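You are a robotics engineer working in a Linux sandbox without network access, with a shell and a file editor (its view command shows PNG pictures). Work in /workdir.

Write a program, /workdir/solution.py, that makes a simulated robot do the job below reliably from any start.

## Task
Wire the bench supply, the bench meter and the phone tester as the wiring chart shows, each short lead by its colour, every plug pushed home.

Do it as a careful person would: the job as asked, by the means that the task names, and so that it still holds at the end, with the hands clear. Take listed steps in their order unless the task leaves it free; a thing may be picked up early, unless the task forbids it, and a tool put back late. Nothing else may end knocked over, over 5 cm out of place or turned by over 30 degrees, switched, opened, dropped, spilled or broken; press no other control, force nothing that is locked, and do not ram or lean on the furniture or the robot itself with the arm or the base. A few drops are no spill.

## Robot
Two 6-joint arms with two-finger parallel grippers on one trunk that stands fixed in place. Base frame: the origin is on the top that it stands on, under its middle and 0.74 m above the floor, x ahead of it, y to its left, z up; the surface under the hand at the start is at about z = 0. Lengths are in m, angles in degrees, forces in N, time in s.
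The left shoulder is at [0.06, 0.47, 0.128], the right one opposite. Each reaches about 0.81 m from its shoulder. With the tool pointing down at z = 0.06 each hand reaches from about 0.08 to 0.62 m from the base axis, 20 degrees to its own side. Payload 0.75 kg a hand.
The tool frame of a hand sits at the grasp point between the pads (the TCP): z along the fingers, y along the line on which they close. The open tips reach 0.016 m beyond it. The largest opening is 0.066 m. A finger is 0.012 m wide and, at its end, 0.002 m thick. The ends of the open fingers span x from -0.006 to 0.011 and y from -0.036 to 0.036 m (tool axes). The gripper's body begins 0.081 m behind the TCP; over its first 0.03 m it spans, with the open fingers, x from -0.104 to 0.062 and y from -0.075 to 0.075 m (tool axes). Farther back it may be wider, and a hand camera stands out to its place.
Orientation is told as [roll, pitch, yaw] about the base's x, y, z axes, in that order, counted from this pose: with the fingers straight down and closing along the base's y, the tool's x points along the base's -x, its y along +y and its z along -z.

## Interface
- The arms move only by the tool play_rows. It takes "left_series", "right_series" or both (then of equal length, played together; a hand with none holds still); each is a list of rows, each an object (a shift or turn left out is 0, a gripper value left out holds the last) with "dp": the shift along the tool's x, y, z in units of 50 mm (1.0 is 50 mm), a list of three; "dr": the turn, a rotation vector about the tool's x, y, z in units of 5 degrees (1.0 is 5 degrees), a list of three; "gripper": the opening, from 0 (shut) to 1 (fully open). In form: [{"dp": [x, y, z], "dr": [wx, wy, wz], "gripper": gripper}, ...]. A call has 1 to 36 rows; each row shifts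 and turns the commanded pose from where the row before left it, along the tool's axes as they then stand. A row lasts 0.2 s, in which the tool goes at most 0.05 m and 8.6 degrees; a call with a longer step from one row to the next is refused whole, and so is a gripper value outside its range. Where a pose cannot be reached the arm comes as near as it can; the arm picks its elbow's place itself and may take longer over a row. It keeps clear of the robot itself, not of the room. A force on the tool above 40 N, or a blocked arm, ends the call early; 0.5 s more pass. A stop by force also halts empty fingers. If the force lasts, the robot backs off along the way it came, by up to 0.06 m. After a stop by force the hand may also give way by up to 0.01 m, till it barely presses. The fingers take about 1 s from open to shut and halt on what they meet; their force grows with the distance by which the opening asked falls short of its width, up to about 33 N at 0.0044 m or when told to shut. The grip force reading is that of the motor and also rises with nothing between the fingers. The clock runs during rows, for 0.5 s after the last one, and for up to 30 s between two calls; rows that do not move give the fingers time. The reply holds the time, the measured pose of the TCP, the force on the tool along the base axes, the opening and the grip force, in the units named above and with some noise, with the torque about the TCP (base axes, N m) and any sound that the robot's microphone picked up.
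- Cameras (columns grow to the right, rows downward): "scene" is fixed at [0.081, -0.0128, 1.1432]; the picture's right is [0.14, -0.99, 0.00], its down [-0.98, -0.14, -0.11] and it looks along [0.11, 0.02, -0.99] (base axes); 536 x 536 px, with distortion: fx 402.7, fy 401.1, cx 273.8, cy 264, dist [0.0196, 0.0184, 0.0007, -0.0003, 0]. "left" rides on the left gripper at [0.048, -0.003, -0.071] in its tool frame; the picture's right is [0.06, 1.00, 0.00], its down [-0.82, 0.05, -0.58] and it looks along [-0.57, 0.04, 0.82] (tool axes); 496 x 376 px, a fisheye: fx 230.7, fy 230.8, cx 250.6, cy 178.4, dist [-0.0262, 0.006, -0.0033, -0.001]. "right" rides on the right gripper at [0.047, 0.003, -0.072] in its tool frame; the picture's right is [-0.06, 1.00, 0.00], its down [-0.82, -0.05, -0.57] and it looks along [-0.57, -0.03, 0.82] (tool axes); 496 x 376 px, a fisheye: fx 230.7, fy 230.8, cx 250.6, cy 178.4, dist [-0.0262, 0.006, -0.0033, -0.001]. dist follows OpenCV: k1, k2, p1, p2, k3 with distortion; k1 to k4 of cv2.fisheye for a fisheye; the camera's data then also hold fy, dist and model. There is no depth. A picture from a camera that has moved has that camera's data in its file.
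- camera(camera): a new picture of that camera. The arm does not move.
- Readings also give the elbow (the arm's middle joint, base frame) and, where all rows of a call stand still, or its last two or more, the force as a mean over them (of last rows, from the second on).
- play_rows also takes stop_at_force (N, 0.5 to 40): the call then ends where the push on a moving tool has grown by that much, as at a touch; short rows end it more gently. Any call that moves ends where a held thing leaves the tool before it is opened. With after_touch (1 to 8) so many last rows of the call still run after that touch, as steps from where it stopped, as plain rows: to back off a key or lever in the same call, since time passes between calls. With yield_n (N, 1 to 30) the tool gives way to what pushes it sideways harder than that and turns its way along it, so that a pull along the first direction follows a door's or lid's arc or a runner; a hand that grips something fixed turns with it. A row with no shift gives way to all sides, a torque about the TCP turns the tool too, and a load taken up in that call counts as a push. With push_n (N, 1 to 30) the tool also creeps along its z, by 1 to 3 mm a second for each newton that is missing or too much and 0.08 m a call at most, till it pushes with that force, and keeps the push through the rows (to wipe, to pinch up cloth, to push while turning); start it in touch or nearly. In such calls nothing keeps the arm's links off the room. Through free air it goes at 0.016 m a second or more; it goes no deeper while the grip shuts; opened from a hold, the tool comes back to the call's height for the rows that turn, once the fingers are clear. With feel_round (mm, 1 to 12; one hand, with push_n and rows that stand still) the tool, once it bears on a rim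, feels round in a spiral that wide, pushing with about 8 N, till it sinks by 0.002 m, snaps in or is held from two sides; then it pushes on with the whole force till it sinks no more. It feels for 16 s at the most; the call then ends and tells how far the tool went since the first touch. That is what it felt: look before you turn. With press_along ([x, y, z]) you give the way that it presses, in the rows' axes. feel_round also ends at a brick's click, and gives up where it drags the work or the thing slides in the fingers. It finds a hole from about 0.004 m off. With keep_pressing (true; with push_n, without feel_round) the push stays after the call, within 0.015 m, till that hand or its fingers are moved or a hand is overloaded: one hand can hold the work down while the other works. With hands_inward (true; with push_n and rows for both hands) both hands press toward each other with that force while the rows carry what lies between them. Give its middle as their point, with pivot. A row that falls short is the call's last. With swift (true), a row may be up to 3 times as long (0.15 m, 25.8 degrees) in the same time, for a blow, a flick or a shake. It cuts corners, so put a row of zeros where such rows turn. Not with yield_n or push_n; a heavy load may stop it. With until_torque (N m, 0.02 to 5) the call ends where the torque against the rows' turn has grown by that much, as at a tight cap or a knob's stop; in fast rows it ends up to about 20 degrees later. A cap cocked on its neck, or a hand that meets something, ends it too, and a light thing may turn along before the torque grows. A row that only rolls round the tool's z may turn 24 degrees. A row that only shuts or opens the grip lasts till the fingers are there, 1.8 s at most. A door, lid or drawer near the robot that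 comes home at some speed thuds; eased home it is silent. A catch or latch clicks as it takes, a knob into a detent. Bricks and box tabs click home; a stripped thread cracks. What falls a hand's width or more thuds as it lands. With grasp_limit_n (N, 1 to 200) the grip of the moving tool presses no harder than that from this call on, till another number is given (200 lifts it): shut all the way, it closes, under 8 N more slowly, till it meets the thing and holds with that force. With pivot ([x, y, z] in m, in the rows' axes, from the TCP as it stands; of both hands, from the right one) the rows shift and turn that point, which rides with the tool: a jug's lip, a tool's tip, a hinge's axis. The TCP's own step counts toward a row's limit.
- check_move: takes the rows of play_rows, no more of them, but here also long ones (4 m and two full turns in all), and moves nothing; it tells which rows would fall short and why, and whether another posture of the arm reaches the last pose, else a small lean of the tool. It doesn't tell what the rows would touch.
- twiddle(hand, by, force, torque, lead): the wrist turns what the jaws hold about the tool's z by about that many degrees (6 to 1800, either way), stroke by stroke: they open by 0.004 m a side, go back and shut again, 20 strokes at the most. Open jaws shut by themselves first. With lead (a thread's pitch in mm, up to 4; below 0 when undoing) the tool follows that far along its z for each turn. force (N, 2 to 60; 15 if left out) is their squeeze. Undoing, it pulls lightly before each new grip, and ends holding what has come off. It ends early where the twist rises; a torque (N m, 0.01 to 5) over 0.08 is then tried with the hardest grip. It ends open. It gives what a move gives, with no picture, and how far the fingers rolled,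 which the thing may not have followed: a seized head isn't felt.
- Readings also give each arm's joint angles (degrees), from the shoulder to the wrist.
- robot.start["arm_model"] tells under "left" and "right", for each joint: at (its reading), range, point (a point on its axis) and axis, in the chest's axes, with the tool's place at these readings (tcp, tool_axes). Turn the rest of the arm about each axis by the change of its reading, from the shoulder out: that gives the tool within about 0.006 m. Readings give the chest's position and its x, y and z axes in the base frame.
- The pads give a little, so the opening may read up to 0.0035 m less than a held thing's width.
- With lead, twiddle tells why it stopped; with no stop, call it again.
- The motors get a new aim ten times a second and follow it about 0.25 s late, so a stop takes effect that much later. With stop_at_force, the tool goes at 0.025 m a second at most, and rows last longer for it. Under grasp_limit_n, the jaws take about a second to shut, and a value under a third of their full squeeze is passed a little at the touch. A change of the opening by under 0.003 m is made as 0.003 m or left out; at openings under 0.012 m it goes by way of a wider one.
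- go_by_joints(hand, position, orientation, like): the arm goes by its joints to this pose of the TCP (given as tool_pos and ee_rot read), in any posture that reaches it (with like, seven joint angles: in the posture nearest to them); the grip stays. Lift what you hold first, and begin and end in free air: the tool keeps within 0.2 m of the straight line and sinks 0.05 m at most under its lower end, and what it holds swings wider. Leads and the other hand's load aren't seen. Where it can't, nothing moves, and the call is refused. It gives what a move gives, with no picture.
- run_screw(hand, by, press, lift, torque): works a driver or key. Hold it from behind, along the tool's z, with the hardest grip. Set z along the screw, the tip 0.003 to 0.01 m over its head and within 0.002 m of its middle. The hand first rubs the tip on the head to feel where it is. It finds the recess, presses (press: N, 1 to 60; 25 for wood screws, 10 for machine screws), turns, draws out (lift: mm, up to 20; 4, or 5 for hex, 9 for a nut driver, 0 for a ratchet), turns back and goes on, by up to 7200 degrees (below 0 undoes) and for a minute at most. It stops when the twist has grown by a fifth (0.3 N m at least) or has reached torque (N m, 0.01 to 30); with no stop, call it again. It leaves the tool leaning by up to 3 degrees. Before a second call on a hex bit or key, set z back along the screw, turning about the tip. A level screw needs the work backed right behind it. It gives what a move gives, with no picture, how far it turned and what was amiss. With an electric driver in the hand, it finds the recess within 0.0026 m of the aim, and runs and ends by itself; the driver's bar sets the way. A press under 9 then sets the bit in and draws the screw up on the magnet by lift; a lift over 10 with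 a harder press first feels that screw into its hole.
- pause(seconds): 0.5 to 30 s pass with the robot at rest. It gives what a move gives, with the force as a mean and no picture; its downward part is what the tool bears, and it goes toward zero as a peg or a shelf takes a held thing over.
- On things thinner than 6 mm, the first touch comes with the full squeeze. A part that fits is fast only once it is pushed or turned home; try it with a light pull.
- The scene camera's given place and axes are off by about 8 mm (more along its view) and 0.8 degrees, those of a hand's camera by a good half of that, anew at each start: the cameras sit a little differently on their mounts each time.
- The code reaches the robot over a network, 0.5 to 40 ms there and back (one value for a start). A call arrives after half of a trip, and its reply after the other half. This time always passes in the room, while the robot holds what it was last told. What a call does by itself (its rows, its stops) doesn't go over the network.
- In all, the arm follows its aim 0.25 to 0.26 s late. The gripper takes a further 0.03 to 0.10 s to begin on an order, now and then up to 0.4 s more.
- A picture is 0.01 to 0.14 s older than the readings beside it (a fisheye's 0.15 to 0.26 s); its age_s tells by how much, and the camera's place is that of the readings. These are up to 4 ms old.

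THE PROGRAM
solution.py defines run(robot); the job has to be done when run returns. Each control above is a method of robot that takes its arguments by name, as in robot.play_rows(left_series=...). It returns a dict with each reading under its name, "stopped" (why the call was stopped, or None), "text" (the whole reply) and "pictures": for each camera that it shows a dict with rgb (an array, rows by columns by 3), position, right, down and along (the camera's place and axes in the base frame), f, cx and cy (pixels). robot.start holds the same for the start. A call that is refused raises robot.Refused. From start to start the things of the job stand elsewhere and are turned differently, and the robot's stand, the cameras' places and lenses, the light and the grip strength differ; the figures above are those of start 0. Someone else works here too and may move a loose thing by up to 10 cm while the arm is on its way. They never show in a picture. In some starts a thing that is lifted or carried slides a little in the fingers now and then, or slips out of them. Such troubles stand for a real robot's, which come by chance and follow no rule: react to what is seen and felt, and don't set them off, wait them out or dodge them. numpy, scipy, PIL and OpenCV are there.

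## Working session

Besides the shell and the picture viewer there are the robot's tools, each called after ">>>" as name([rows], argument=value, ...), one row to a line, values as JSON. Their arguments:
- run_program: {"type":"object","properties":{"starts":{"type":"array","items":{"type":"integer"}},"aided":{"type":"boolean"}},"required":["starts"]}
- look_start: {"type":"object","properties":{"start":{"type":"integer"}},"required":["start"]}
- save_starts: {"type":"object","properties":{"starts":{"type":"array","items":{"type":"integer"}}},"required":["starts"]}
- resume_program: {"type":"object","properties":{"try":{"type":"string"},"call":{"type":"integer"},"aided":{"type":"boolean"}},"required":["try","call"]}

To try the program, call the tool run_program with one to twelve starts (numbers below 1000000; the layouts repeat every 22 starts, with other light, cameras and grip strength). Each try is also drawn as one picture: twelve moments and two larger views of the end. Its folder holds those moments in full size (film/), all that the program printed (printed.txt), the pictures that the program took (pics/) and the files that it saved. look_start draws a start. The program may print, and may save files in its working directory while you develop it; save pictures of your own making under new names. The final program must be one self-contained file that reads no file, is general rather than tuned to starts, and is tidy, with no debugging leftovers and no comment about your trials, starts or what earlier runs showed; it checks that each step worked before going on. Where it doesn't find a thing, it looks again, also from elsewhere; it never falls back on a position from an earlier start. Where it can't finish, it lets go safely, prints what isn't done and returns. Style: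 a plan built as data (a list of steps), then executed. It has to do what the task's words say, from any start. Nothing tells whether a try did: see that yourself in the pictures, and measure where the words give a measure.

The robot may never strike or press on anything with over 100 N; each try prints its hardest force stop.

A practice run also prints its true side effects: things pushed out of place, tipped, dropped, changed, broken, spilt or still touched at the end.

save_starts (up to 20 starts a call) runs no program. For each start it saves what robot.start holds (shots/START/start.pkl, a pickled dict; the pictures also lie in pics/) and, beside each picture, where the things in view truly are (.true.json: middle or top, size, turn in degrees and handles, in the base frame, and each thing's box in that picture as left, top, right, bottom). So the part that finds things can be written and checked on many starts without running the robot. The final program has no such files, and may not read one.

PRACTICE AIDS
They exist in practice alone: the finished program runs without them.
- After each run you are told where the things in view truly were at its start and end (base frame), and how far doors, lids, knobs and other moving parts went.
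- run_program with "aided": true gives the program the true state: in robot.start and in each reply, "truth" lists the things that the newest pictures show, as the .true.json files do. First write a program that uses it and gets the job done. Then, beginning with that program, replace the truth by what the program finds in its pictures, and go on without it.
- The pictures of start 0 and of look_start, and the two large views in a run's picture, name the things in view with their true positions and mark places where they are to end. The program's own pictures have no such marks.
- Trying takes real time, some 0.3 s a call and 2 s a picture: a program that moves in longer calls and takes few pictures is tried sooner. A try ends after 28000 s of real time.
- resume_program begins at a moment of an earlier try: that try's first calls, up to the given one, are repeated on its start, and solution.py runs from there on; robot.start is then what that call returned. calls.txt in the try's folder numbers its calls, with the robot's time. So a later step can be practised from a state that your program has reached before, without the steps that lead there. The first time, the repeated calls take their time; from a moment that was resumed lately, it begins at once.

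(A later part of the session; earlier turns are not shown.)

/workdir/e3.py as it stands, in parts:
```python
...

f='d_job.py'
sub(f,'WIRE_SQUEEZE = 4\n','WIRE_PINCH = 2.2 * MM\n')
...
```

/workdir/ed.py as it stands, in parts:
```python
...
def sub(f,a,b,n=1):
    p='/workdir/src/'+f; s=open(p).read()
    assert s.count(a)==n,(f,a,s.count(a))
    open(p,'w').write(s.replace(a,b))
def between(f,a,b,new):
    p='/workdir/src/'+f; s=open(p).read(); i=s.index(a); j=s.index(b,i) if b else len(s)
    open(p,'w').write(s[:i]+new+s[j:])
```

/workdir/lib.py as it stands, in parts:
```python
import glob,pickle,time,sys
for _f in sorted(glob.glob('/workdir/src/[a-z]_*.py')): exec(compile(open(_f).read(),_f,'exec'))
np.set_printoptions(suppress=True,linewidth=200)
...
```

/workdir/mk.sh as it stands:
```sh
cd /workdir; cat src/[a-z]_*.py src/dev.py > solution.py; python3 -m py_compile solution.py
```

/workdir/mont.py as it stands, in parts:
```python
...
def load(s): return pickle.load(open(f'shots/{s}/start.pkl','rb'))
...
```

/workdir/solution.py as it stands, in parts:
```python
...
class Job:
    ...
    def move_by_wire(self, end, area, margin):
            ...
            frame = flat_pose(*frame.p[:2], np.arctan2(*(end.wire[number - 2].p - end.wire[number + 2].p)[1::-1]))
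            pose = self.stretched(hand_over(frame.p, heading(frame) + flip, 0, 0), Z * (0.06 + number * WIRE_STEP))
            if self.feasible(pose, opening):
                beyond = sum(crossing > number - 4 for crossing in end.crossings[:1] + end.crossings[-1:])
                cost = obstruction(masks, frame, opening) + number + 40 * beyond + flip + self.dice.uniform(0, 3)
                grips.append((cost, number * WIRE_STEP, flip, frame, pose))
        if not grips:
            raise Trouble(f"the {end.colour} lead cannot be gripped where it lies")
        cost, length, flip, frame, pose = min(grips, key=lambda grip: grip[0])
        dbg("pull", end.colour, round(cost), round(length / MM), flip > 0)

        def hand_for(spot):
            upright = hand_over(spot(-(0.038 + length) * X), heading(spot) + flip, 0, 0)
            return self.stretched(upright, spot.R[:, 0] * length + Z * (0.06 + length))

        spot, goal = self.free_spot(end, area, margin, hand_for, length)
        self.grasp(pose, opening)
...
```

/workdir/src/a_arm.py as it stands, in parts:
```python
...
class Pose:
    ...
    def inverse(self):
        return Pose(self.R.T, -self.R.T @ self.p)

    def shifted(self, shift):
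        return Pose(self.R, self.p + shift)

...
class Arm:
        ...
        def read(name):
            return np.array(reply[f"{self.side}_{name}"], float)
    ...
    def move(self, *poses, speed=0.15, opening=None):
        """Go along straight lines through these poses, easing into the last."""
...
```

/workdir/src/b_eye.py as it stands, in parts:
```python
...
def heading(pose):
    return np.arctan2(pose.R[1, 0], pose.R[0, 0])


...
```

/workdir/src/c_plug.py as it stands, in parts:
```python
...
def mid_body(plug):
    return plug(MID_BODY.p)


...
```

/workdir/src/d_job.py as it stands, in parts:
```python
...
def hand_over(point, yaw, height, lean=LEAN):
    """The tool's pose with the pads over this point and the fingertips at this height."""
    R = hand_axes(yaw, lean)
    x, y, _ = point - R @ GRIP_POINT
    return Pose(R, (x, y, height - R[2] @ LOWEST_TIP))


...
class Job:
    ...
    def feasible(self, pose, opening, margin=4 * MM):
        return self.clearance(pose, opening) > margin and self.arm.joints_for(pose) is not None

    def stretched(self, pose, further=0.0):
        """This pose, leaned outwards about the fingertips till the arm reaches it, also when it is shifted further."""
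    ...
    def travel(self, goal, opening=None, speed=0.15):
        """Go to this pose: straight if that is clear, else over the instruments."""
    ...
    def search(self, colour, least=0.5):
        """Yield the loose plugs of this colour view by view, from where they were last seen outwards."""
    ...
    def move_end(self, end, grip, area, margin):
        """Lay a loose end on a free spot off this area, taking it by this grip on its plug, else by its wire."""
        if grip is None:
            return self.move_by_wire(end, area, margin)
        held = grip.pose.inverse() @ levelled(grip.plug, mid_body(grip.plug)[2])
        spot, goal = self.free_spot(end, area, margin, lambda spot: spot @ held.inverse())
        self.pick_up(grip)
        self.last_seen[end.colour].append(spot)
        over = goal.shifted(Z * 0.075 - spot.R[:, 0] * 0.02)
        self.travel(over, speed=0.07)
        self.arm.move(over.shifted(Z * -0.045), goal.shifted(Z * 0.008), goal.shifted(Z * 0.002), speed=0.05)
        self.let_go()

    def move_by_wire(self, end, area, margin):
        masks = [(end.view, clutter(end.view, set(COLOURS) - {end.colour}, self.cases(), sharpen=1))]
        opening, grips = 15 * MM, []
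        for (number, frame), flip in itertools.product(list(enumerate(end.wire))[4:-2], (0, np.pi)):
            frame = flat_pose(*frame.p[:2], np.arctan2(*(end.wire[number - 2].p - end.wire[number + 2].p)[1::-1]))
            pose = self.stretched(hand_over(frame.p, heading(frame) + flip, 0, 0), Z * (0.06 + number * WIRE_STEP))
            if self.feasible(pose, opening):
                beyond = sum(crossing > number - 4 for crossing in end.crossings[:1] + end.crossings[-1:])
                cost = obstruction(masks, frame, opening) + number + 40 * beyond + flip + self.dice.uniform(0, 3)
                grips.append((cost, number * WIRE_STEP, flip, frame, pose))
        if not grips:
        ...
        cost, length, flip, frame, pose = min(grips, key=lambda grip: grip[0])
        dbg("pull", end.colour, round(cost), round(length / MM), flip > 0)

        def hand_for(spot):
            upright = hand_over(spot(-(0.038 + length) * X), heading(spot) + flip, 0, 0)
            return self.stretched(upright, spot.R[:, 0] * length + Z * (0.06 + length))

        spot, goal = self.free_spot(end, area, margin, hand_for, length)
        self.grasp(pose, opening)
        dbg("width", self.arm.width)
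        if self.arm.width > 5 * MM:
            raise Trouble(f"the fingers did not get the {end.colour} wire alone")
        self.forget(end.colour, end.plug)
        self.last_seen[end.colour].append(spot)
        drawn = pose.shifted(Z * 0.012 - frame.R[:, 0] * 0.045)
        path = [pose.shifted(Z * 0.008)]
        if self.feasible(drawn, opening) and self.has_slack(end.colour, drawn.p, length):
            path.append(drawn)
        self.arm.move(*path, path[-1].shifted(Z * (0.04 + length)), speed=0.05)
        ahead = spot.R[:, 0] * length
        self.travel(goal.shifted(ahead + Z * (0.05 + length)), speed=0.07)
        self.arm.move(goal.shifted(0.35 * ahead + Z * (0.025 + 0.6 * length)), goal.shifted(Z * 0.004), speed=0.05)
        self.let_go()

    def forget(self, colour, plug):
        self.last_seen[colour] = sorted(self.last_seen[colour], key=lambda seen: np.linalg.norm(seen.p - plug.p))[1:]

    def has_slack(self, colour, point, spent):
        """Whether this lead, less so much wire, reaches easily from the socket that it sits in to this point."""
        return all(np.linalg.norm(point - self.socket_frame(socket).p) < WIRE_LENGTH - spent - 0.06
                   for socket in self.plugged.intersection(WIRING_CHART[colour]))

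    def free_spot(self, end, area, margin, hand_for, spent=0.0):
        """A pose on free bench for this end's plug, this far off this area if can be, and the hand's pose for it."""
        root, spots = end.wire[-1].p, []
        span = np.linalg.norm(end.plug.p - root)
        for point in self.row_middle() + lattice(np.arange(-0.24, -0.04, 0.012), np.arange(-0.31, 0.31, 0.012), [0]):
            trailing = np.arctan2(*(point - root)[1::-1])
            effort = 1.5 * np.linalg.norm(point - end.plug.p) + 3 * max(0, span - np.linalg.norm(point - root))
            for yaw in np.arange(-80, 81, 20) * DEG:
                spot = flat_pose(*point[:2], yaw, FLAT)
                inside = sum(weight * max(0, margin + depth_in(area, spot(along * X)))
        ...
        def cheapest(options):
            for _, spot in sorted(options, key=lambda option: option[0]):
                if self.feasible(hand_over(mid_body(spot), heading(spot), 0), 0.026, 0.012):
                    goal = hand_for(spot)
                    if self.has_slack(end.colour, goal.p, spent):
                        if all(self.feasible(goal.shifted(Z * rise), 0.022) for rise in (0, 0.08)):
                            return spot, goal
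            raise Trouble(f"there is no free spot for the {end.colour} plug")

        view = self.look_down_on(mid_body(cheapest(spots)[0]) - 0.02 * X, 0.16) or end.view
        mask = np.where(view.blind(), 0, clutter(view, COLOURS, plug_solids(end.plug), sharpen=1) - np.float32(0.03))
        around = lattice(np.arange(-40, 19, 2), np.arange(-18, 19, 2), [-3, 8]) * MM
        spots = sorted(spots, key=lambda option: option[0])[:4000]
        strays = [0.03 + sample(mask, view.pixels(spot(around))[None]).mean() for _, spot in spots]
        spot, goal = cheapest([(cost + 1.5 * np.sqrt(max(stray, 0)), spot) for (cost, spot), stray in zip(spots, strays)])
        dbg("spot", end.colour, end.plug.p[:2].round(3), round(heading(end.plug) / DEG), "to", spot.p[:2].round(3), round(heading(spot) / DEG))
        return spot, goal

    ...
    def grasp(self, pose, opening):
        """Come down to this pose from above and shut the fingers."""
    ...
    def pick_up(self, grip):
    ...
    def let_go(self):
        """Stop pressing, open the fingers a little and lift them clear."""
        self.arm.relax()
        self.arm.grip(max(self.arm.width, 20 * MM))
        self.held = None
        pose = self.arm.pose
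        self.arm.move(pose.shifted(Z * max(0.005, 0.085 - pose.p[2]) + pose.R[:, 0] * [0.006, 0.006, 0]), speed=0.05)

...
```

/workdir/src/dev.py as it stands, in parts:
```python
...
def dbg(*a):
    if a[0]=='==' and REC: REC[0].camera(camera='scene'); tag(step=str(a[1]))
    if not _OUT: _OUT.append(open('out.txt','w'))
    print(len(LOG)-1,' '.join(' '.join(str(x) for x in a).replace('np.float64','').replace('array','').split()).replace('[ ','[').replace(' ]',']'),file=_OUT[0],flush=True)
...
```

View /workdir/v/o.png

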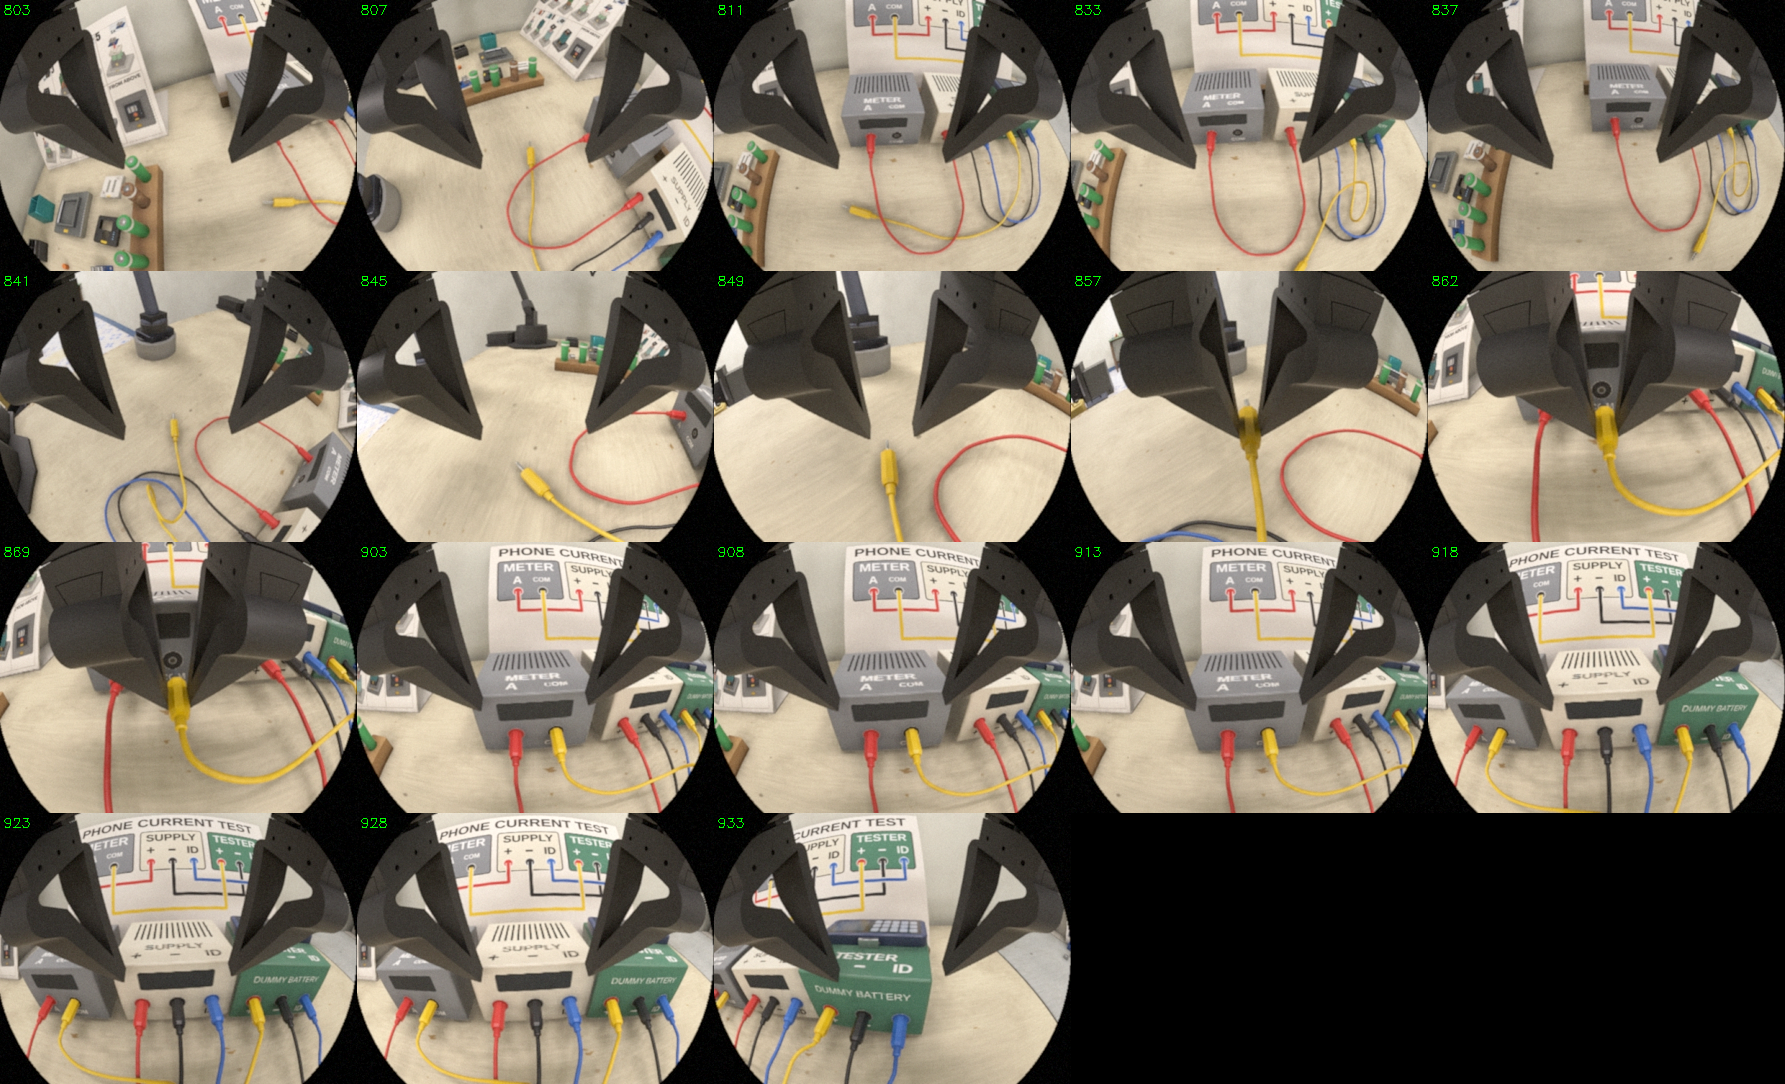

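```bash
cd /workdir && for a in "95 403 470" "95 560 600" "119 545 570" "119 640 680" "90 262 280"; do set -- $a; echo "--- $1"; awk -v a=$2 -v b=$3 '$1>=a && $1<=b' runs/021_start$1/out.txt | cut -c1-110; done
```

```text
--- 95
406 front supply [457.8 -171.8] -3.9
406 in socket ('supply', '-') 0.03 [-0.1 0.1 -0. 7.5 0. 0.1]
410 search black [([0.431, -0.514], 3), ([0.426, -0.402], 3)]
414 wire black 39 []
418 wire black 39 []
422 examine black 1 1.0 [424.9 -402.8 6.1 -1.9 1. 3.3]
422 grips 0 inf
422 grips 1 inf
422 grips 2 inf
422 grips 3 inf
422 pull black 20 64 True
428 spot black [0.426 -0.402] 3 to [0.356 -0.305] 40
434 grasp [0.8 -0.3 0.5 -0.1 -0.2 0.1] 1.1
435 width 0.0022
437 TROUBLE a pose is out of reach
441 == black plug home in supply -
445 front supply [458.1 -171.4] -3.9
445 in socket ('supply', '-') 0.03 [-0.1 0.1 -0. 7.6 0. 0.1]
449 search black [([0.334, -0.416], -14), ([0.421, -0.514], -12)]
453 wire black 39 []
457 wire black 38 []
465 examine black 2 1.0 [332.9 -416.4 5.7 -1. 2.4 -13.7]
465 grips 0 0.0
--- 95
561 search black [([0.354, -0.45], -56)]
565 wire black 36 []
573 examine black 2 1.0 [353.4 -449.9 5.7 2. 1.4 -56.4]
573 grips 0 0.0
580 grasp [0.9 0.5 0.2 -0.1 -0.1 -0.] 4.7
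583 held 0.66 [-0.8 0. 0. -0.3 -0.2 0.3]
588 held 0.59 [-1.3 -0.1 1.3 -0.2 -5.4 -0.1]
588 ring [0.3 -0.3 0.]
590 probe [-1.3 5.7 0.6] [-9. -3. 0.]
591 probe [-1.3 5.7 0.4] [-13. -5. -0.]
592 probe [-1.2 5.6 0.4] [-15. -3. 2.]
595 held 0.64 [-1.3 -0.1 1.4 -0.1 -5.4 -0.2]
595 ring [0. 0.1 0.8]
595 TROUBLE the plug lies badly in the fingers
600 == black plug home in tester -
--- 119
546 wire blue 37 []
554 examine blue 2 1.0 [328.9 82.2 3.3 -1.4 1.5 53.4]
554 grips 0 0.0
560 grasp [0.3 -0.2 -0.2 -0. 0.1 -0.1] 0.3
563 held 0.93 [0.3 -0.2 0.2 0. -0.6 -0.]
568 held 0.91 [0. -0.2 1.6 0.3 -6.2 0.1]
568 TROUBLE the blue plug has slid in the fingers
--- 119
647 front tester [461.8 -303.7] 0.4
647 in socket ('tester', 'ID') 1.0 [-1.3 -0.5 0. -1.9 -0.1 -1.5]
655 grasp [0.4 -0.6 0.4 0.1 0. -0.1] 1.7
657 push 5.0 0.0 [-1.2 -0. 0. 0.1 0.1 -1.7] [-15. -4. 1.]
658 push 7.0 0.0 [-1.2 -0. 0.1 0. 0.3 -1.6] [-17. -4. 0.]
659 push 8.9 0.0 [-1.2 -0.1 0.1 -0. 0.4 -1.5] [-21. -5. 1.]
660 push 10.9 0.0 [-1.1 -0. 0.1 0. 0.4 -1.6] [-23. -4. 2.]
661 push 12.9 0.0 [-1.2 0. 0.1 -0. 0.4 -1.7] [-26. -5. 4.]
662 push 14.9 2.0 [-1.1 0.1 0.2 -0.3 0.4 -1.5] [-22. -2. -0.]
663 push 16.7 2.5 [-0.9 0. 0.1 -0.3 0.6 -1.] [-28. -2. 3.]
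664 push 18.5 3.0 [-0.7 0.2 0.2 -0.4 0.6 -0.7] [-31. -3. 1.]
665 push 20.2 3.0 [-0.2 0.1 0.2 -0.2 0.8 -0.6] [-33. -3. 0.]
666 push 20.9 3.0 [-0.1 0.2 0.4 -0.1 0.7 -1.] [-34. -5. 2.]
667 push 21.4 3.0 [0.3 0.2 0.3 -0.3 0.6 -1.2] [-35. -4. 3.]
668 push 21.8 3.0 [0.5 0.1 0.1 -0.2 0.7 -1.] [-33. -3. 4.]
669 push 23.1 3.0 [0.9 0.2 0.1 -0.3 0.8 -0.5] [-34. -1. 4.]
670 TROUBLE stopped in row 3 (right hand): the force on the tool passed its limit at 40 N (the readings are fr
674 == blue plug home in tester ID
678 front tester [462. -303.8] 0.5
678 in socket ('tester', 'ID') 0.97 [-1. -0.6 0. -3.3 -0.1 -1.3]
679 == blue plug home in supply ID
--- 90
266 examine red 2 1.0 [314.2 -195.9 5.1 -1. 0.4 -3.5]
266 grips 0 0.0
273 grasp [-1. 0.1 -0. 0.2 0.3 0.3] 1.9
276 held 0.95 [-1.5 0.1 1.9 -0.2 -7.6 -0.1]
276 TROUBLE the red plug has slid in the fingers
```

```bash
cd /workdir && cat src/b_eye.py
```

```text
# ---------------------------------------------------------------- pictures

def ramp(value, start, end):
    return np.clip((value - start) / (end - start), 0, 1)


class View:
    """A picture of the hand's fisheye camera, with the arm's state when it was taken."""

    def __init__(self, picture, q, width):
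        self.rgb = picture["rgb"].astype(np.float32)
        self.log = np.log(cv2.GaussianBlur(self.rgb, (0, 0), 0.7) + 6)
        self.focal = np.array([picture["f"], picture["fy"]])
        self.centre = np.array([picture["cx"], picture["cy"]])
        self.lens = np.r_[np.array(picture["dist"])[::-1], 1]
        self.q, self.width = q, width
        self.tool = self.pose = None

    def pixels(self, points):
        local = (np.asarray(points) - self.pose.p) @ self.pose.R
        radius = np.hypot(local[..., :1], local[..., 1:2]) + 1e-12
        angle = np.arctan2(radius, local[..., 2:])
        bent = angle * np.polyval(self.lens, np.minimum(angle, 1.4) ** 2)
        return self.centre + self.focal * local[..., :2] * bent / radius

    def rays(self, pixels):
        flat = (np.asarray(pixels, float) - self.centre) / self.focal
        angle = bent = np.linalg.norm(flat, axis=-1, keepdims=True)
        for _ in range(8):
            angle = bent / np.polyval(self.lens, angle ** 2)
        return np.concatenate([unit(flat) * np.sin(angle), np.cos(angle)], -1) @ self.pose.R.T

    def on_plane(self, pixel, point, normal):
        ray = self.rays(pixel)
        return self.pose.p + ray * ((point - self.pose.p) @ normal) / (ray @ normal)

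    def likeness(self, colour, sharpen=0.0):
        """From 0 to 1, how much each pixel has this colour; sharpening brings out thin wires."""
        log = self.log + sharpen * (self.log - cv2.GaussianBlur(self.log, (0, 0), 3))
        r, g, b = np.moveaxis(log, 2, 0)
        if colour == "red":
            return ramp(r - g, 0.4, 0.7) * ramp(g - b, 0.6, 0.4)
        if colour == "yellow":
            return ramp(g - b, 0.5, 0.8) * ramp(r - g, 0.6, 0.4)
        if colour == "blue":
            return ramp(b - r, 0.35, 0.6) * ramp(b - g, 0.1, 0.25)
        if colour == "green":
            return ramp(g - r, 0.15, 0.35) * ramp(g - b, 0.0, 0.15)
        bright = log.max(2)
        around = cv2.morphologyEx(cv2.blur(bright, (5, 5)), cv2.MORPH_CLOSE, np.ones((61, 61), np.uint8))
        return ramp(around - bright, 0.5, 0.85) * ramp(np.ptp(log, axis=2), 0.65, 0.45)

    def covered(self, solids):
        """Mask of the pixels on which these convex solids, given by their corners, lie."""
        mask = np.zeros(self.rgb.shape[:2], np.uint8)
        for corners in solids:
            points = np.vstack([corners, (corners[:, None] + corners[None]).reshape(-1, 3) / 2])
            cv2.fillConvexPoly(mask, cv2.convexHull(self.pixels(points).round().astype(np.int32)), 1)
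        return mask > 0

    def blind(self):
        """Mask of the fingers and of the dark border round the fisheye's circle."""
        rows, columns = np.indices(self.rgb.shape[:2])
        border = np.hypot(columns - self.centre[0], rows - self.centre[1]) > 1.03 * self.focal[0]
        return border | self.covered([self.tool(part) for part in finger_parts(self.width)])

    def passed_over(self, solids=()):
        return ndimage.binary_dilation(self.blind() | self.covered(solids), iterations=3)


def sample(image, pixels, smooth=cv2.INTER_LINEAR):
    pixels = np.asarray(pixels, np.float32)
    return cv2.remap(image, pixels[..., 0], pixels[..., 1], smooth)


def finger_parts(width):
    """Convex pieces of both fingers, in tool axes."""
    pieces = ([(16, -3, 9, 0, 2.5), (-38, -23, 19, 6, 27)],
              [(-38, -23, 19, 6, 27), (-44, -25, 26, 6.5, 28)],
              [(-44, -25, 26, 6.5, 28), (-58, -30, 26, 7.5, 30)])
    return [np.array([(x * MM, side * (width / 2 + y * MM), z * MM)
                      for z, front, rear, inner, outer in piece for x in (front, rear) for y in (inner, outer)])
            for side in (-1, 1) for piece in pieces]


def fingertip_pixels(views):
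    """The corners of the open fingertips in tool axes, and where the pictures show them."""
    view, zoom, found = views[-1], 4, []
    bright = np.percentile([v.rgb.max(2) for v in views], 70, axis=0).astype(np.float32)
    for side in (-1, 1):
        corner = np.array([8.2, side * 33.3, 15.5]) * MM
        guess = view.pixels(view.tool(corner))
        left, top = guess.astype(int) - 32
        patch = cv2.resize(bright[top:top + 64, left:left + 64], None, fx=zoom, fy=zoom, interpolation=cv2.INTER_CUBIC)
        labels, count = ndimage.label(patch < np.percentile(patch, [5, 75]).mean())
        if count:
            rows, columns = np.nonzero(labels == np.bincount(labels[labels > 0]).argmax())
            points = (np.c_[columns, rows] + 0.5) / zoom - 0.5 + [left, top]
            reach = points @ unit(view.pixels(view.tool(corner + np.array([1.5, -side, 0]) * MM)) - guess)
            tip = points[reach > reach.max() - 0.4].mean(0)
            if np.abs(tip - guess).max() < 28:
                found.append((corner, tip))
    return found


# ---------------------------------------------------------------- instruments
# An instrument's frame lies at the foot of its front's middle: x into the case, y left, z up.

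SOCKETS = {
    "meter": {"A": (20 * MM, "red"), "COM": (-20 * MM, "black")},
    "supply": {"+": (35 * MM, "red"), "-": (0.0, "black"), "ID": (-35 * MM, "blue")},
    "tester": {"+": (35 * MM, "red"), "-": (0.0, "black"), "ID": (-35 * MM, "blue")},
}
SOCKET_HEIGHT = 31.5 * MM
CASE = np.array([110, 116, 80]) * MM
HEIGHTS = {"meter": 80 * MM, "supply": 80 * MM, "tester": 93 * MM}
CASE_CORNERS = np.array([(x, y, z) for x in (0, 1) for y in (-0.5, 0.5) for z in (0, 1)]) * CASE


def flat_pose(x, y, yaw, z=0.0):
    return Pose(turn(Z * yaw), (x, y, z))


def heading(pose):
    return np.arctan2(pose.R[1, 0], pose.R[0, 0])


def socket_point(instrument, label):
    return np.array([0, SOCKETS[instrument][label][0], SOCKET_HEIGHT])


def circle(angles):
    return np.stack([0 * angles, np.cos(angles), np.sin(angles)], -1)


def find_instruments(view):
    """Rough frames of the instruments whose rows of socket rings this view shows from above."""
    cell = 1.5 * MM
    xs = view.pose.p[0] + np.arange(0.07, 0.32, cell)
    ys = view.pose.p[1] + np.arange(-0.25, 0.25, cell)
    grid = np.stack(np.broadcast_arrays(xs[:, None], ys[None], SOCKET_HEIGHT), -1)
    image = np.dstack([view.likeness(c) for c in ("red", "blue", "yellow", "green")]
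                      + [view.log[..., 0], view.log.max(2), ~view.blind()]).astype(np.float32)
    red, blue, yellow, green, redness, bright, free = range(7)
    # Only the upper part of a ring counts, since a plug hides the rest.
    ways = circle(np.linspace(-20, 200, 8) * DEG)
    inner, outer = (np.array([sample(image, view.pixels(grid + way * radius)) for way in ways])
                    for radius in (5.7 * MM, 11.8 * MM))
    seen = inner[..., free] * outer[..., free] * (1 - outer[..., :green].max(-1))
    darker = ramp(outer[..., bright] - inner[..., bright], 0.1, 0.45) * (1 - inner[..., :yellow].max(-1))
    rings = {"red": np.maximum(inner[..., red], inner[..., yellow]), "blue": inner[..., blue],
             "black": np.maximum(darker, inner[..., yellow])}
    is_green = outer[..., green].mean(0)
    is_light = ramp(outer[..., bright].mean(0) - inner[..., redness].mean(0), -0.3, -0.1)
    fronts = {"tester": is_green, "supply": (1 - is_green) * is_light, "meter": (1 - is_green) * (1 - is_light)}
    found = {}
    for name, sockets in SOCKETS.items():
        maps = [(offset, (rings[colour] * seen).mean(0) * (ramp(fronts[name], 0.2, 0.6) if colour == "red" else 1))
                for offset, colour in sockets.values()]
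        best = 0.6
        for yaw in np.arange(-32, 33, 2) * DEG:
            across = np.array([-np.sin(yaw), np.cos(yaw)]) / cell
            score = np.prod([ndimage.shift(ring, -offset * across, order=1) for offset, ring in maps], 0)
            score = cv2.GaussianBlur(score ** (1 / len(maps)), (0, 0), 0.6)
            i, j = np.unravel_index(score.argmax(), score.shape)
            if score[i, j] > best:
                best, found[name] = score[i, j], flat_pose(xs[i], ys[j], yaw)
    # The meter's two rings look like the first two of a row of three.
    if "meter" in found and sum(np.linalg.norm(front.p - found["meter"].p) < 0.04 for front in found.values()) > 1:
        del found["meter"]
    return found


def ring_pixel(view, socket, share=0.7, solids=()):
    """The pixel of the middle of the ring near this socket frame, if that share of its rim is seen."""
    hidden = (view.blind() | view.covered(solids)).astype(np.float32)
    vivid = view.rgb - 0.6 * view.rgb.mean(2, keepdims=True)
    for shift in (0 * Y, Y, -Y, Z, -Z):
        pixel = fit_ring(view, vivid, hidden, socket @ Pose(p=3 * MM * shift), share)
        if pixel is not None:
            return pixel
    return None


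def fit_ring(view, image, hidden, socket, share):
    """Shift a circle, beginning at this socket frame, till the rim looks the same all round; gives its middle."""
    step, count = 0.25 * MM, 48
    ways = circle(np.arange(count) * 2 * np.pi / count)
    radii = 4 * MM + step * np.arange(37)
    terms, rays = np.c_[np.ones(count), ways[:, 1:]], np.arange(count)
    centre = socket.p
    for _ in range(4):
        pixels = view.pixels(centre + (ways[:, None] * radii[:, None]) @ socket.R.T)
        profiles = sample(image, pixels, cv2.INTER_CUBIC)
        free = sample(hidden, pixels)[:, 10:25].max(1) < 0.5
        if free.mean() < share:
            return None
        rim = np.median(profiles[free, 10:27], 0)
        misfit = np.stack([((profiles[:, k:k + 17] - rim) ** 2).mean((1, 2)) for k in range(21)], 1)
        k = misfit[:, 1:-1].argmin(1) + 1
        before, at, after = misfit[rays, k - 1], misfit[rays, k], misfit[rays, k + 1]
        shifts = step * (k - 10 + np.clip(0.5 * (before - after) / np.maximum(before - 2 * at + after, 1e-9), -1, 1))
        weights = good = free * (at < 0.5 * rim.var(0).mean()) * 1.0
        for _ in range(3):
            fit = np.linalg.lstsq(terms * weights[:, None], shifts * weights, rcond=None)[0]
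            left = np.abs(shifts - terms @ fit)
            weights = good / (1 + (left / (0.4 * MM)) ** 2)
        centre = centre + socket.R[:, 1:] @ fit[1:]
    return view.pixels(centre) if (good * (left < 0.7 * MM)).mean() >= share else None


class Eye:
    """The hand camera. It learns its mount and the arm's joint offsets from the socket rings."""

    def __init__(self, robot, arm):
        self.robot, self.arm = robot, arm
        picture = robot.start["pictures"][arm.side]
        axes = turn(turn_vector(np.stack([picture[name] for name in ("right", "down", "along")], 1)))
        self.mount = self.given_mount = arm.read_pose.inverse() @ Pose(axes, picture["position"])

    def place(self, view):
        view.tool = self.arm.chain(view.q + self.arm.offset)[0]
        view.pose = view.tool @ self.mount
        return view

    def look(self):
        picture = self.robot.camera(camera=self.arm.side)["pictures"][self.arm.side]
        return self.place(View(picture, self.arm.q, self.arm.width))

    def calibrate(self, views, sightings, fronts):
        """Fit joint offsets, mount and instrument frames together; gives the frames and the misfit in pixels."""
        names, tips = list(fronts), fingertip_pixels(views)
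        spread = np.r_[np.array([0.4, 0.5, 0.5, 1.5, 1.5, 3]) * DEG, [4 * MM] * 3, [0.8 * DEG] * 3]

        def misfit(x):
            self.arm.offset, self.mount = x[:6], self.given_mount.moved(x[6:12])
            frames = {name: flat_pose(*place) for name, place in zip(names, x[12:].reshape(-1, 3))}
            for view in views:
                self.place(view)
            rings = [view.pixels(frames[name](socket_point(name, label))) - pixel
                     for view, name, label, pixel in sightings]
            fingers = [views[0].pixels(views[0].tool(corner)) - pixel for corner, pixel in tips]
            return np.r_[np.ravel(rings) / 0.3, np.ravel(fingers) / 0.6, x[:12] / spread], frames, rings

        x = np.r_[self.arm.offset, self.given_mount.way_to(self.mount),
                  np.ravel([(*fronts[name].p[:2], heading(fronts[name])) for name in names])]
        x = least_squares(lambda x: misfit(x)[0], x, loss="soft_l1", f_scale=1.5, x_scale=0.01, max_nfev=40).x
        _, frames, rings = misfit(x)
        return frames, np.median(np.linalg.norm(rings, axis=1))


def ring_sightings(view, fronts):
    found = [(view, name, label, ring_pixel(view, front @ Pose(p=socket_point(name, label))))
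             for name, front in fronts.items() for label in SOCKETS[name]]
    return [sighting for sighting in found if sighting[3] is not None]
```

```bash
cd /workdir && cat src/c_plug.py; cat ed.py
```

```text
# ---------------------------------------------------------------- plugs
# A plug's frame lies in the middle of its body's front: x along the pin, z up through a flat.

PIN, BODY, FLAT, WIRE = 16 * MM, 29 * MM, 5.5 * MM, 1.7 * MM
COLOURS = ("red", "black", "blue", "yellow")
WIRE_LENGTH, WIRE_STEP = 0.34, 4 * MM
MID_BODY = Pose(p=-BODY / 2 * X)


def turned_part(sides, *profile):
    """Corners of a part with so many sides, from (x, half width across the flats) in mm."""
    rim = circle((np.arange(sides) + 0.5) * 2 * np.pi / sides) / np.cos(np.pi / sides)
    return np.vstack([(x * X + half * rim) * MM for x, half in profile])


# The eight-sided body, the sleeve behind it and the first stretch of wire.
PLUG_PARTS = [turned_part(8, (0, 5.5), (-26, 5.5), (-29.1, 4.5)), turned_part(16, (-29, 3.1), (-36.6, 2.9)),
              turned_part(8, (-37, 1.7), (-45, 1.7))]


def outline(view, plug):
    """Points of the plug (in its own frame) on its outline in this view, and the outward normals there."""
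    parts = PLUG_PARTS
    pixels = [view.pixels(plug(part)).astype(np.float32) for part in parts]
    hulls = [cv2.convexHull(p, returnPoints=False)[:, 0] for p in pixels]
    points, normals = [], []
    for k in (0, 1):
        others = [pixels[i][hulls[i]] for i in range(3) if i != k]
        for a, b in zip(hulls[k], np.roll(hulls[k], -1)):
            edge = pixels[k][b] - pixels[k][a]
            count = int(np.linalg.norm(edge) / 2) + 1
            for share in (np.arange(count) + 0.5) / count:
                pixel = (pixels[k][a] + edge * share).tolist()
                if all(cv2.pointPolygonTest(other, pixel, True) < -1.2 for other in others):
                    points.append(parts[k][a] + (parts[k][b] - parts[k][a]) * share)
                    normals.append(unit(np.array([edge[1], -edge[0]])))
    return np.reshape(points, (-1, 3)), np.reshape(normals, (-1, 2))


def find_edges(view, likeness, pixels, normals, reach):
    """Where along these normals the plug's colour ends, and how clearly (0 to 1)."""
    steps = np.arange(-reach - 3, reach + 3.1, 0.5)
    line = pixels[:, None] + normals[:, None] * steps[:, None]
    colours, like = sample(view.rgb, line, cv2.INTER_CUBIC), sample(likeness, line)
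    slope = np.linalg.norm(ndimage.gaussian_filter1d(colours, 1.2, axis=1, order=1), axis=2)
    ending = like[:, :-10] * (1 - like[:, 10:])
    score = slope[:, 5:-5] * ending * np.exp(-0.5 * (steps[5:-5] / reach) ** 2)
    rows, k = np.arange(len(pixels))[:, None], score.argmax(1)[:, None]
    clear = ending[rows, k][:, 0]
    k = k + 3 + slope[rows, k + np.arange(3, 8)].argmax(1)[:, None]
    near = k + np.arange(-3, 4)
    weights = np.maximum(slope[rows, near] - 0.6 * slope[rows, k], 1e-9)
    return pixels + normals * ((steps[near] * weights).sum(1) / weights.sum(1))[:, None], clear


def fit_plug(views, colour, plug, expected, spread, reaches=(5, 3, 2), behind=0.0):
    """Fit the plug's outline, from so far behind its front, in these views; gives its pose and the share that fits.

    `spread` tells how far it may lie from `expected`: shifts along and turns about its axes, at mid-body.
    A seventh unknown is the number of pixels by which blur swells the outline.
    """
    likenesses = [view.likeness(colour) for view in views]
    way = np.r_[Pose().way_to((expected @ MID_BODY).inverse() @ plug @ MID_BODY), 0]
    spread, share = np.r_[spread, 0.15], 0.0

    def pose_at(way):
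        return expected @ MID_BODY @ Pose().moved(way[:6]) @ MID_BODY.inverse()

    for reach in reaches:
        edges = []
        for view, likeness in zip(views, likenesses):
            points, normals = outline(view, plug)
            points, normals = points[points[:, 0] <= -behind], normals[points[:, 0] <= -behind]
            if len(points) < 8:
                return plug, 0.0
            edges.append((view, points, normals, *find_edges(view, likeness, view.pixels(plug(points)), normals, reach)))
        clear = np.concatenate([edge[-1] for edge in edges]) > 0.3

        def gaps(way):
            pose = pose_at(way)
            return way[6] + np.concatenate([((view.pixels(pose(points)) - found) * normals).sum(1)
                                            for view, points, normals, found, _ in edges])

        for _ in range(4):
            gap = gaps(way)
            weight = clear / 0.8 / np.sqrt(1 + (gap / (0.25 * reach)) ** 2)
            slopes = np.stack([(gaps(way + 1e-5 * e) - gap) / 1e-5 for e in np.eye(7)], 1)
            system = np.vstack([slopes * weight[:, None], np.diag(1 / spread)])
            way = way - np.linalg.lstsq(system, np.r_[gap * weight, way / spread], rcond=None)[0]
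        plug, share = pose_at(way), np.mean(clear & (np.abs(gaps(way)) < 0.9))
    return plug, share


def spread_of(x, y, z, roll, pitch, yaw):
    return np.array([x * MM, y * MM, z * MM, roll * DEG, pitch * DEG, yaw * DEG])


def mid_body(plug):
    return plug(MID_BODY.p)


def find_plugs(view, colour, solids, least=0.5):
    """Plugs of this colour that lie on the bench in this view, best first; `solids` are passed over."""
    half = 0.06 + 0.6 * view.pose.p[2]
    xs, ys = (centre + np.arange(-half, half, MM) for centre in view.tool.p[:2])
    grid = np.stack(np.broadcast_arrays(xs[:, None], ys[None], FLAT), -1)
    top = sample(clutter(view, [colour], solids), view.pixels(grid))
    i, j = np.mgrid[-36:37, -36:37]
    best, yaws = np.zeros_like(top), np.zeros_like(top)
    for yaw in np.arange(-180, 180, 10) * DEG:
        ahead, aside = i * np.cos(yaw) + j * np.sin(yaw), np.abs(j * np.cos(yaw) - i * np.sin(yaw))
        zones = [(0.8, (np.abs(ahead) < 13.5) & (aside < 5)), (0.2, (np.abs(ahead + 25) < 9) & (aside < 2)),
                 (-0.6, (np.abs(ahead) < 18) & (np.abs(aside - 10) < 2)), (-0.3, (np.abs(ahead - 22) < 4) & (aside < 6))]
        score = cv2.filter2D(top, -1, sum(weight * zone / zone.sum() for weight, zone in zones).astype(np.float32))
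        yaws[score > best] = yaw
        best = np.maximum(best, score)
    plugs = []
    for _ in range(6):
        i, j = np.unravel_index(best.argmax(), best.shape)
        if best[i, j] < least:
            break
        fits = []
        for yaw in (yaws[i, j], yaws[i, j] + np.pi):
            guess = flat_pose(xs[i], ys[j], yaw, FLAT) @ MID_BODY.inverse()
            fits.append(fit_plug([view], colour, guess, guess, spread_of(5, 5, 0.5, 1, 1, 10)))
        plug, share = fits[1] if fits[1][1] > fits[0][1] + 0.08 else fits[0]
        if share > least:
            plugs.append((share + best[i, j], plug))
        best[np.hypot(xs[:, None] - xs[i], ys[None] - ys[j]) < 14 * MM] = 0
    return distinct(plug for _, plug in sorted(plugs, key=lambda entry: -entry[0]))


def distinct(plugs):
    """These plugs without those that lie on the body or sleeve of an earlier one."""
    kept = []
    for plug in plugs:
        apart = [np.abs(other.inverse()(mid_body(plug)) + 0.6 * BODY * X) for other in kept]
        if all(along > BODY or aside > 1.6 * FLAT for along, aside, _ in apart):
            kept.append(plug)
    return kept


def plug_solids(plug):
    return [plug(part) for part in PLUG_PARTS]


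def clutter(view, colours, solids=(), sharpen=0.0):
    """From 0 to 1, how much each pixel outside these solids looks like a lead of these colours."""
    likeness = np.max([view.likeness(colour, sharpen) for colour in colours], 0)
    return (likeness * ~view.passed_over(solids)).astype(np.float32)


def trace_wire(view, colour, plug, count):
    """Frames along the wire behind this plug, x towards the plug, followed also where something hides it."""
    own = clutter(view, [colour], sharpen=1)
    hidden = cv2.dilate(clutter(view, set(COLOURS) - {colour}, sharpen=1), None)
    likely = np.max([ramp(cv2.GaussianBlur(own, (0, 0), 0.6), 0, 0.85), 0.72 * hidden, 0.76 * view.passed_over()], 0)
    prices, bends = 1.5 * (1 - likely.astype(np.float32)), np.r_[-100, -60, -24:25:6, 60, 100] * DEG
    bend_prices = np.where(np.abs(bends) < 30 * DEG, 1.2 * bends ** 2, 4.5)
    paths = np.array([[(*plug(np.array([-38, aside, 0]) * MM)[:2], heading(plug))] for aside in range(-4, 5)])
    costs = 0.1 * np.abs(np.arange(-4, 5))
    for _ in range(count):
        x, y, yaw = paths[:, -1].T[..., None]
        yaw = yaw + bends
        ends = np.stack([x - WIRE_STEP * np.cos(yaw), y - WIRE_STEP * np.sin(yaw), yaw], -1)
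        price = np.mean([sample(prices, view.pixels((share * ends + (1 - share) * paths[:, -1:]) * [1, 1, 0] + WIRE * Z))
                         for share in (0.5, 1)], 0)
        retraced = (np.linalg.norm(ends[:, :, None, :2] - paths[:, None, :-2, :2], axis=3) < WIRE_STEP).any(2)
        costs, ends = np.ravel(costs[:, None] + price + 2 * retraced + bend_prices), ends.reshape(-1, 3)
        order = costs.argsort()
        cells = (ends[order] / [1.5 * MM, 1.5 * MM, 12 * DEG]).round() @ [1e8, 1e4, 1]
        kept = order[np.sort(np.unique(cells, return_index=True)[1])[:400]]
        paths, costs = np.concatenate([paths[kept // len(bends)], ends[kept, None]], 1), costs[kept]
    frames = [flat_pose(*place, WIRE) for place in paths[0]]
    shown = np.flatnonzero(sample(own, view.pixels([[frame.p for frame in frames]]))[0] > 0.4)
    return frames[:shown[-1] + 1] if len(shown) > 2 else []


def crossings(view, colour, wire, colours):
    """The numbers of this wire's frames over which a lead of these colours lies."""
    if not wire or not colours:
        return []
    pixels = view.pixels([frame(lattice(np.arange(4), [-1, 0, 1], [0]) * MM) for frame in wire])
    own, over = (sample(clutter(view, some, sharpen=1), pixels).reshape(len(wire), 4, 3).max(2)
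                 for some in ([colour], colours))
    return np.flatnonzero(((own < 0.35) & (over > 0.5)).any(1)).tolist()
import sys
def sub(f,a,b,n=1):
    p='/workdir/src/'+f; s=open(p).read()
    assert s.count(a)==n,(f,a,s.count(a))
    open(p,'w').write(s.replace(a,b))
def between(f,a,b,new):
    p='/workdir/src/'+f; s=open(p).read(); i=s.index(a); j=s.index(b,i) if b else len(s)
    open(p,'w').write(s[:i]+new+s[j:])
```

```bash
cd /workdir && python3 - <<'E'
from ed import *
f='d_job.py'
between(f,'''        spot, goal = self.free_spot(end, area, margin, lambda spot''','''    def move_by_wire''','''
        def way_down(spot):
            goal, back = spot @ held.inverse(), spot.R[:, 0] * -0.02
            return [goal.shifted(shift) for shift in (back + Z * 0.075, back + Z * 0.03, Z * 0.008, Z * 0.002)]

        spot = self.free_spot(end, area, margin, way_down)
        self.pick_up(grip)
        self.carry_to(end.colour, spot, way_down(spot))

    def carry_to(self, colour, spot, way):
        self.last_seen[colour].append(spot)
        self.travel(way[0], speed=0.07)
        self.arm.move(*way[1:], speed=0.05)
        self.let_go()

''')
between(f,'''        def hand_for(spot):''','''        self.grasp(pose, opening)
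        dbg("width"''','''        def way_down(spot):
            ahead = spot.R[:, 0] * length
            upright = hand_over(spot(-(0.038 + length) * X), heading(spot) + flip, 0, 0)
            shifts = [ahead + Z * (0.05 + length), 0.35 * ahead + Z * (0.025 + 0.6 * length), Z * 0.004]
            goal = self.stretched(upright, shifts[0])
            return [goal.shifted(shift) for shift in shifts]

        spot = self.free_spot(end, area, margin, way_down, length)
''')
sub(f,'''        self.forget(end.colour, end.plug)
        self.last_seen[end.colour].append(spot)
''','''        self.forget(end.colour, end.plug)
''')
between(f,'''        ahead = spot.R[:, 0] * length
        self.travel(goal''','''
    def forget''','''        self.carry_to(end.colour, spot, way_down(spot))
''')
sub(f,'''    def free_spot(self, end, area, margin, hand_for, spent=0.0):
        """A pose on free bench for this end's plug, this far off this area if can be, and the hand's pose for it."""''','''    def free_spot(self, end, area, margin, way_down, spent=0.0):
        """A pose on free bench for this end's plug, this far off this area if can be, that the hand has a way to."""''')
sub(f,'''                    goal = hand_for(spot)
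                    if self.has_slack(end.colour, goal.p, spent):
                        if all(self.feasible(goal.shifted(Z * rise), 0.022) for rise in (0, 0.08)):
                            return spot, goal
''','''                    way = way_down(spot)
                    if self.has_slack(end.colour, way[-1].p, spent) and all(self.feasible(pose, 0.022) for pose in way):
                        return spot
''')
sub(f,'mid_body(cheapest(spots)[0])','mid_body(cheapest(spots))')
sub(f,'spot, goal = cheapest([','spot = cheapest([')
sub(f,'''        return spot, goal

    # -------- picking''','''        return spot

    # -------- picking''')
sub(f,'''    def move_by_wire(self, end, area, margin):
''','''    def move_by_wire(self, end, area, margin):
        """Take the wire where nothing lies over it, draw the plug clear and lay it down pin first."""
''')
E
sh mk.sh; ls shots/0 shots/0/pics; python3 - <<'E'
import glob,json,re,numpy as np
for f in sorted(glob.glob('runs/0[12]*_start*/out.txt')):
    st=int(re.search(r'start(\d+)',f)[1]); t=open(f).read(); m=re.search(r' leads (\{.*\})',t)
    if not m: continue
    D=eval(m[1]); T=json.load(open(glob.glob(f'shots/{st%22}/pics/*scene*.true.json')[0])); T=T if isinstance(T,list) else T.get('things')
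    bad=[(c,p) for c,P in D.items() for p in P if min([np.linalg.norm(np.array(u['centre'][:2])-p) for u in T if u['name']==c+' test plug']+[9])>.022]
    if bad or t.count(' survey ')>1: print(f,bad,t.count(' survey '))
E
```

```text
shots/0:
pics
start.pkl

shots/0/pics:
000_left.json
000_left.png
000_left.true.json
000_right.json
000_right.png
000_right.true.json
000_scene.json
000_scene.png
000_scene.true.json
runs/011_start0/out.txt [('black', [0.41, -0.103])] 1
runs/012_start1/out.txt [('black', [0.408, -0.105])] 1
runs/012_start12/out.txt [('black', [0.423, -0.413])] 1
runs/012_start16/out.txt [('black', [0.408, -0.092])] 1
runs/012_start17/out.txt [('black', [0.27, -0.548])] 1
runs/012_start6/out.txt [('black', [0.494, -0.082])] 1
runs/012_start7/out.txt [('black', [0.395, -0.107])] 1
runs/015_start84/out.txt [('black', [0.16, -0.425])] 1
runs/015_start87/out.txt [('yellow', [0.377, 0.049])] 1
runs/017_start8/out.txt [('black', [0.151, -0.422])] 1
runs/021_start91/out.txt [('black', [0.161, -0.516])] 1
```

```bash
cd /workdir && python3 - <<'E'
import glob,json,re,numpy as np
for f in sorted(glob.glob('runs/0[12]*_start*/out.txt')):
    last={}
    for l in open(f):
        m=re.match(r'(\d+) front (\w+) \[([-\d.]+) ([-\d.]+)\] ([-\d.]+)',l)
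        if m:
            v=np.array([float(x) for x in m.groups()[2:]])
            if m[2] in last and (np.linalg.norm((v-last[m[2]])[:2])>22 or (v-last[m[2]])[0]<-9): print(f[5:-8],m[1],m[2],last[m[2]],v)
            last[m[2]]=v
E
cat > final.py <<'E'
import glob,re,ast,sys
s=''.join(open(f).read() for f in sorted(glob.glob('/workdir/src/[a-z]_*.py')))
s=''.join(l for l in s.splitlines(True) if not re.match(r'\s*dbg(_\w+)?\(',l))
for a,b in [('cost, length, flip, frame, pose = min(grips','_, length, flip, frame, pose = min(grips')]:
    assert s.count(a)==1; s=s.replace(a,b)
assert 'dbg' not in s
t=ast.parse(s)
for fn in ast.walk(t):
    if isinstance(fn,ast.FunctionDef):
        st={n.id for n in ast.walk(fn) if isinstance(n,ast.Name) and isinstance(n.ctx,ast.Store)}|{a.arg for a in fn.args.args}
        ld={n.id for n in ast.walk(fn) if isinstance(n,ast.Name) and isinstance(n.ctx,ast.Load)}
        if st-ld-{'_','self'}: print('unused',fn.name,st-ld-{'_','self'})
        if len(re.findall(r'\b'+fn.name+r'\b',s))<2 and not fn.name.startswith('__'): print('uncalled',fn.name)
for n in set(re.findall(r'\b[A-Z][A-Z_]{2,}\b',s)):
    if len(re.findall(r'\b'+n+r'\b',s))<2: print('const',n)
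for i,l in enumerate(s.splitlines(),1):
    if len(l)>120: print('long',i,len(l),l.strip()[:70])
open(sys.argv[1] if len(sys.argv)>1 else '/workdir/solution.py','w').write(s); print(len(s.splitlines()),'lines')
E
python3 final.py /tmp/f.py
```

```text
012_start17 905 supply [ 4.573e+02 -1.655e+02  1.000e-01] [ 437.7 -184.2   28. ]
015_start81 740 meter [ 4.694e+02 -3.530e+01  2.000e-01] [460.  -43.6  10.3]
017_start81 1212 meter [ 4.692e+02 -3.410e+01 -3.000e-01] [459.7 -43.1  11.3]
018_start107 1188 tester [ 470.1 -295.4    1.5] [ 458.  -284.7   -7.3]
018_start90 921 tester [ 460.4 -305.3    0.7] [ 447.  -293.8  -14.5]
021_start107 778 tester [ 469.3 -295.9    1.3] [ 459.6 -288.3   -9.1]
021_start88 933 tester [ 463.2 -307.8    0.9] [ 446.6 -291.3  -10. ]
021_start90 782 tester [ 459.4 -307.     0.5] [ 446.6 -296.1  -13.8]
uncalled run
const INTER_LINEAR
const MORPH_CLOSE
long 174 123 """Set the commanded pose anew, on the spot: the robot does not tell i
long 595 121 edges.append((view, points, normals, *find_edges(view, likeness, view.
long 632 121 (-0.6, (np.abs(ahead) < 18) & (np.abs(aside - 10) < 2)), (-0.3, (np.ab
long 685 121 price = np.mean([sample(prices, view.pixels((share * ends + (1 - share
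long 858 121 for step in (0, *np.outer(np.arange(0.02, 0.2, 0.02), [1, -1]).flat) f
long 1006 122 plugs = [plug for plug in plugs if np.linalg.norm(plug.p - rough.p) < 
long 1154 121 masks = [(view, np.maximum(clutter(view, others, cases), clutter(view,
long 1159 123 for behind, (opening, aside) in itertools.product((14, 11.5, 17, 20), 
long 1196 121 side = np.sign(sum(self.socket_frame(socket).p[1] - self.socket_frame(
1442 lines
```

```bash
cd /workdir && for a in "90 614 782" "107 560 780" "105 609 790"; do set -- $a; echo "--- $1"; awk -v a=$2 -v b=$3 '$1>=a && $1<=b' runs/021_start$1/out.txt | grep -E '==|search|wire|pull|spot|examine' | cut -c1-100; done
```

```text
--- 90
614 == blue plug home in tester ID
622 search blue [([0.321, 0.027], 30), ([0.285, 0.085], 20)]
626 wire blue 37 []
630 wire blue 39 []
638 examine blue 2 1.0 [320.3 26.3 6. 1.1 2.2 30.]
686 == blue plug home in supply ID
694 search blue [([0.246, -0.002], 92)]
698 wire blue 36 [0, 22, 23]
698 pull blue 30 116 False
702 spot blue [0.246 -0.002] 92 to [0.319 -0.084] 80
719 search blue [([0.286, -0.106], 101)]
723 wire blue 39 []
731 examine blue 2 0.99 [285.6 -107.2 5.8 -14.1 10.2 98.3]
778 == yellow plug home in tester +
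--- 107
594 == blue plug home in tester ID
602 search blue [([0.297, 0.094], 18), ([0.321, 0.034], 26)]
606 wire blue 39 []
610 wire blue 39 []
618 examine blue 2 1.0 [322. 32.6 3.1 3.3 0.8 25.3]
673 == blue plug home in supply ID
681 search blue [([0.261, 0.012], 90)]
685 wire blue 37 [0, 1, 24, 25]
685 pull blue 31 116 False
689 spot blue [0.261 0.012] 90 to [0.327 -0.078] 80
708 search blue [([0.318, -0.1], 39)]
712 wire blue 39 []
720 examine blue 2 0.99 [318.2 -101.7 4.1 -12.9 0.9 38.6]
774 == yellow plug home in tester +
--- 105
609 == blue plug home in tester ID
617 search blue [([0.297, 0.063], 19), ([0.295, 0.034], 44)]
621 wire blue 38 []
625 wire blue 39 []
633 examine blue 2 0.86 [294.9 33. 6. 4.1 3.5 44.5]
633 pull blue 20 80 False
637 spot blue [0.295 0.034] 44 to [0.343 0.071] 20
655 search blue [([0.271, 0.088], 76), ([0.34, 0.031], -5)]
659 wire blue 39 []
663 wire blue 39 []
671 examine blue 2 0.99 [339.7 31.3 6.3 4.4 0.1 -5.1]
718 == blue plug home in supply ID
726 search blue [([0.252, 0.009], 103)]
730 wire blue 36 []
738 examine blue 2 0.98 [252.4 8.1 5. -2.3 1.2 102.8]
788 == yellow plug home in tester +
```

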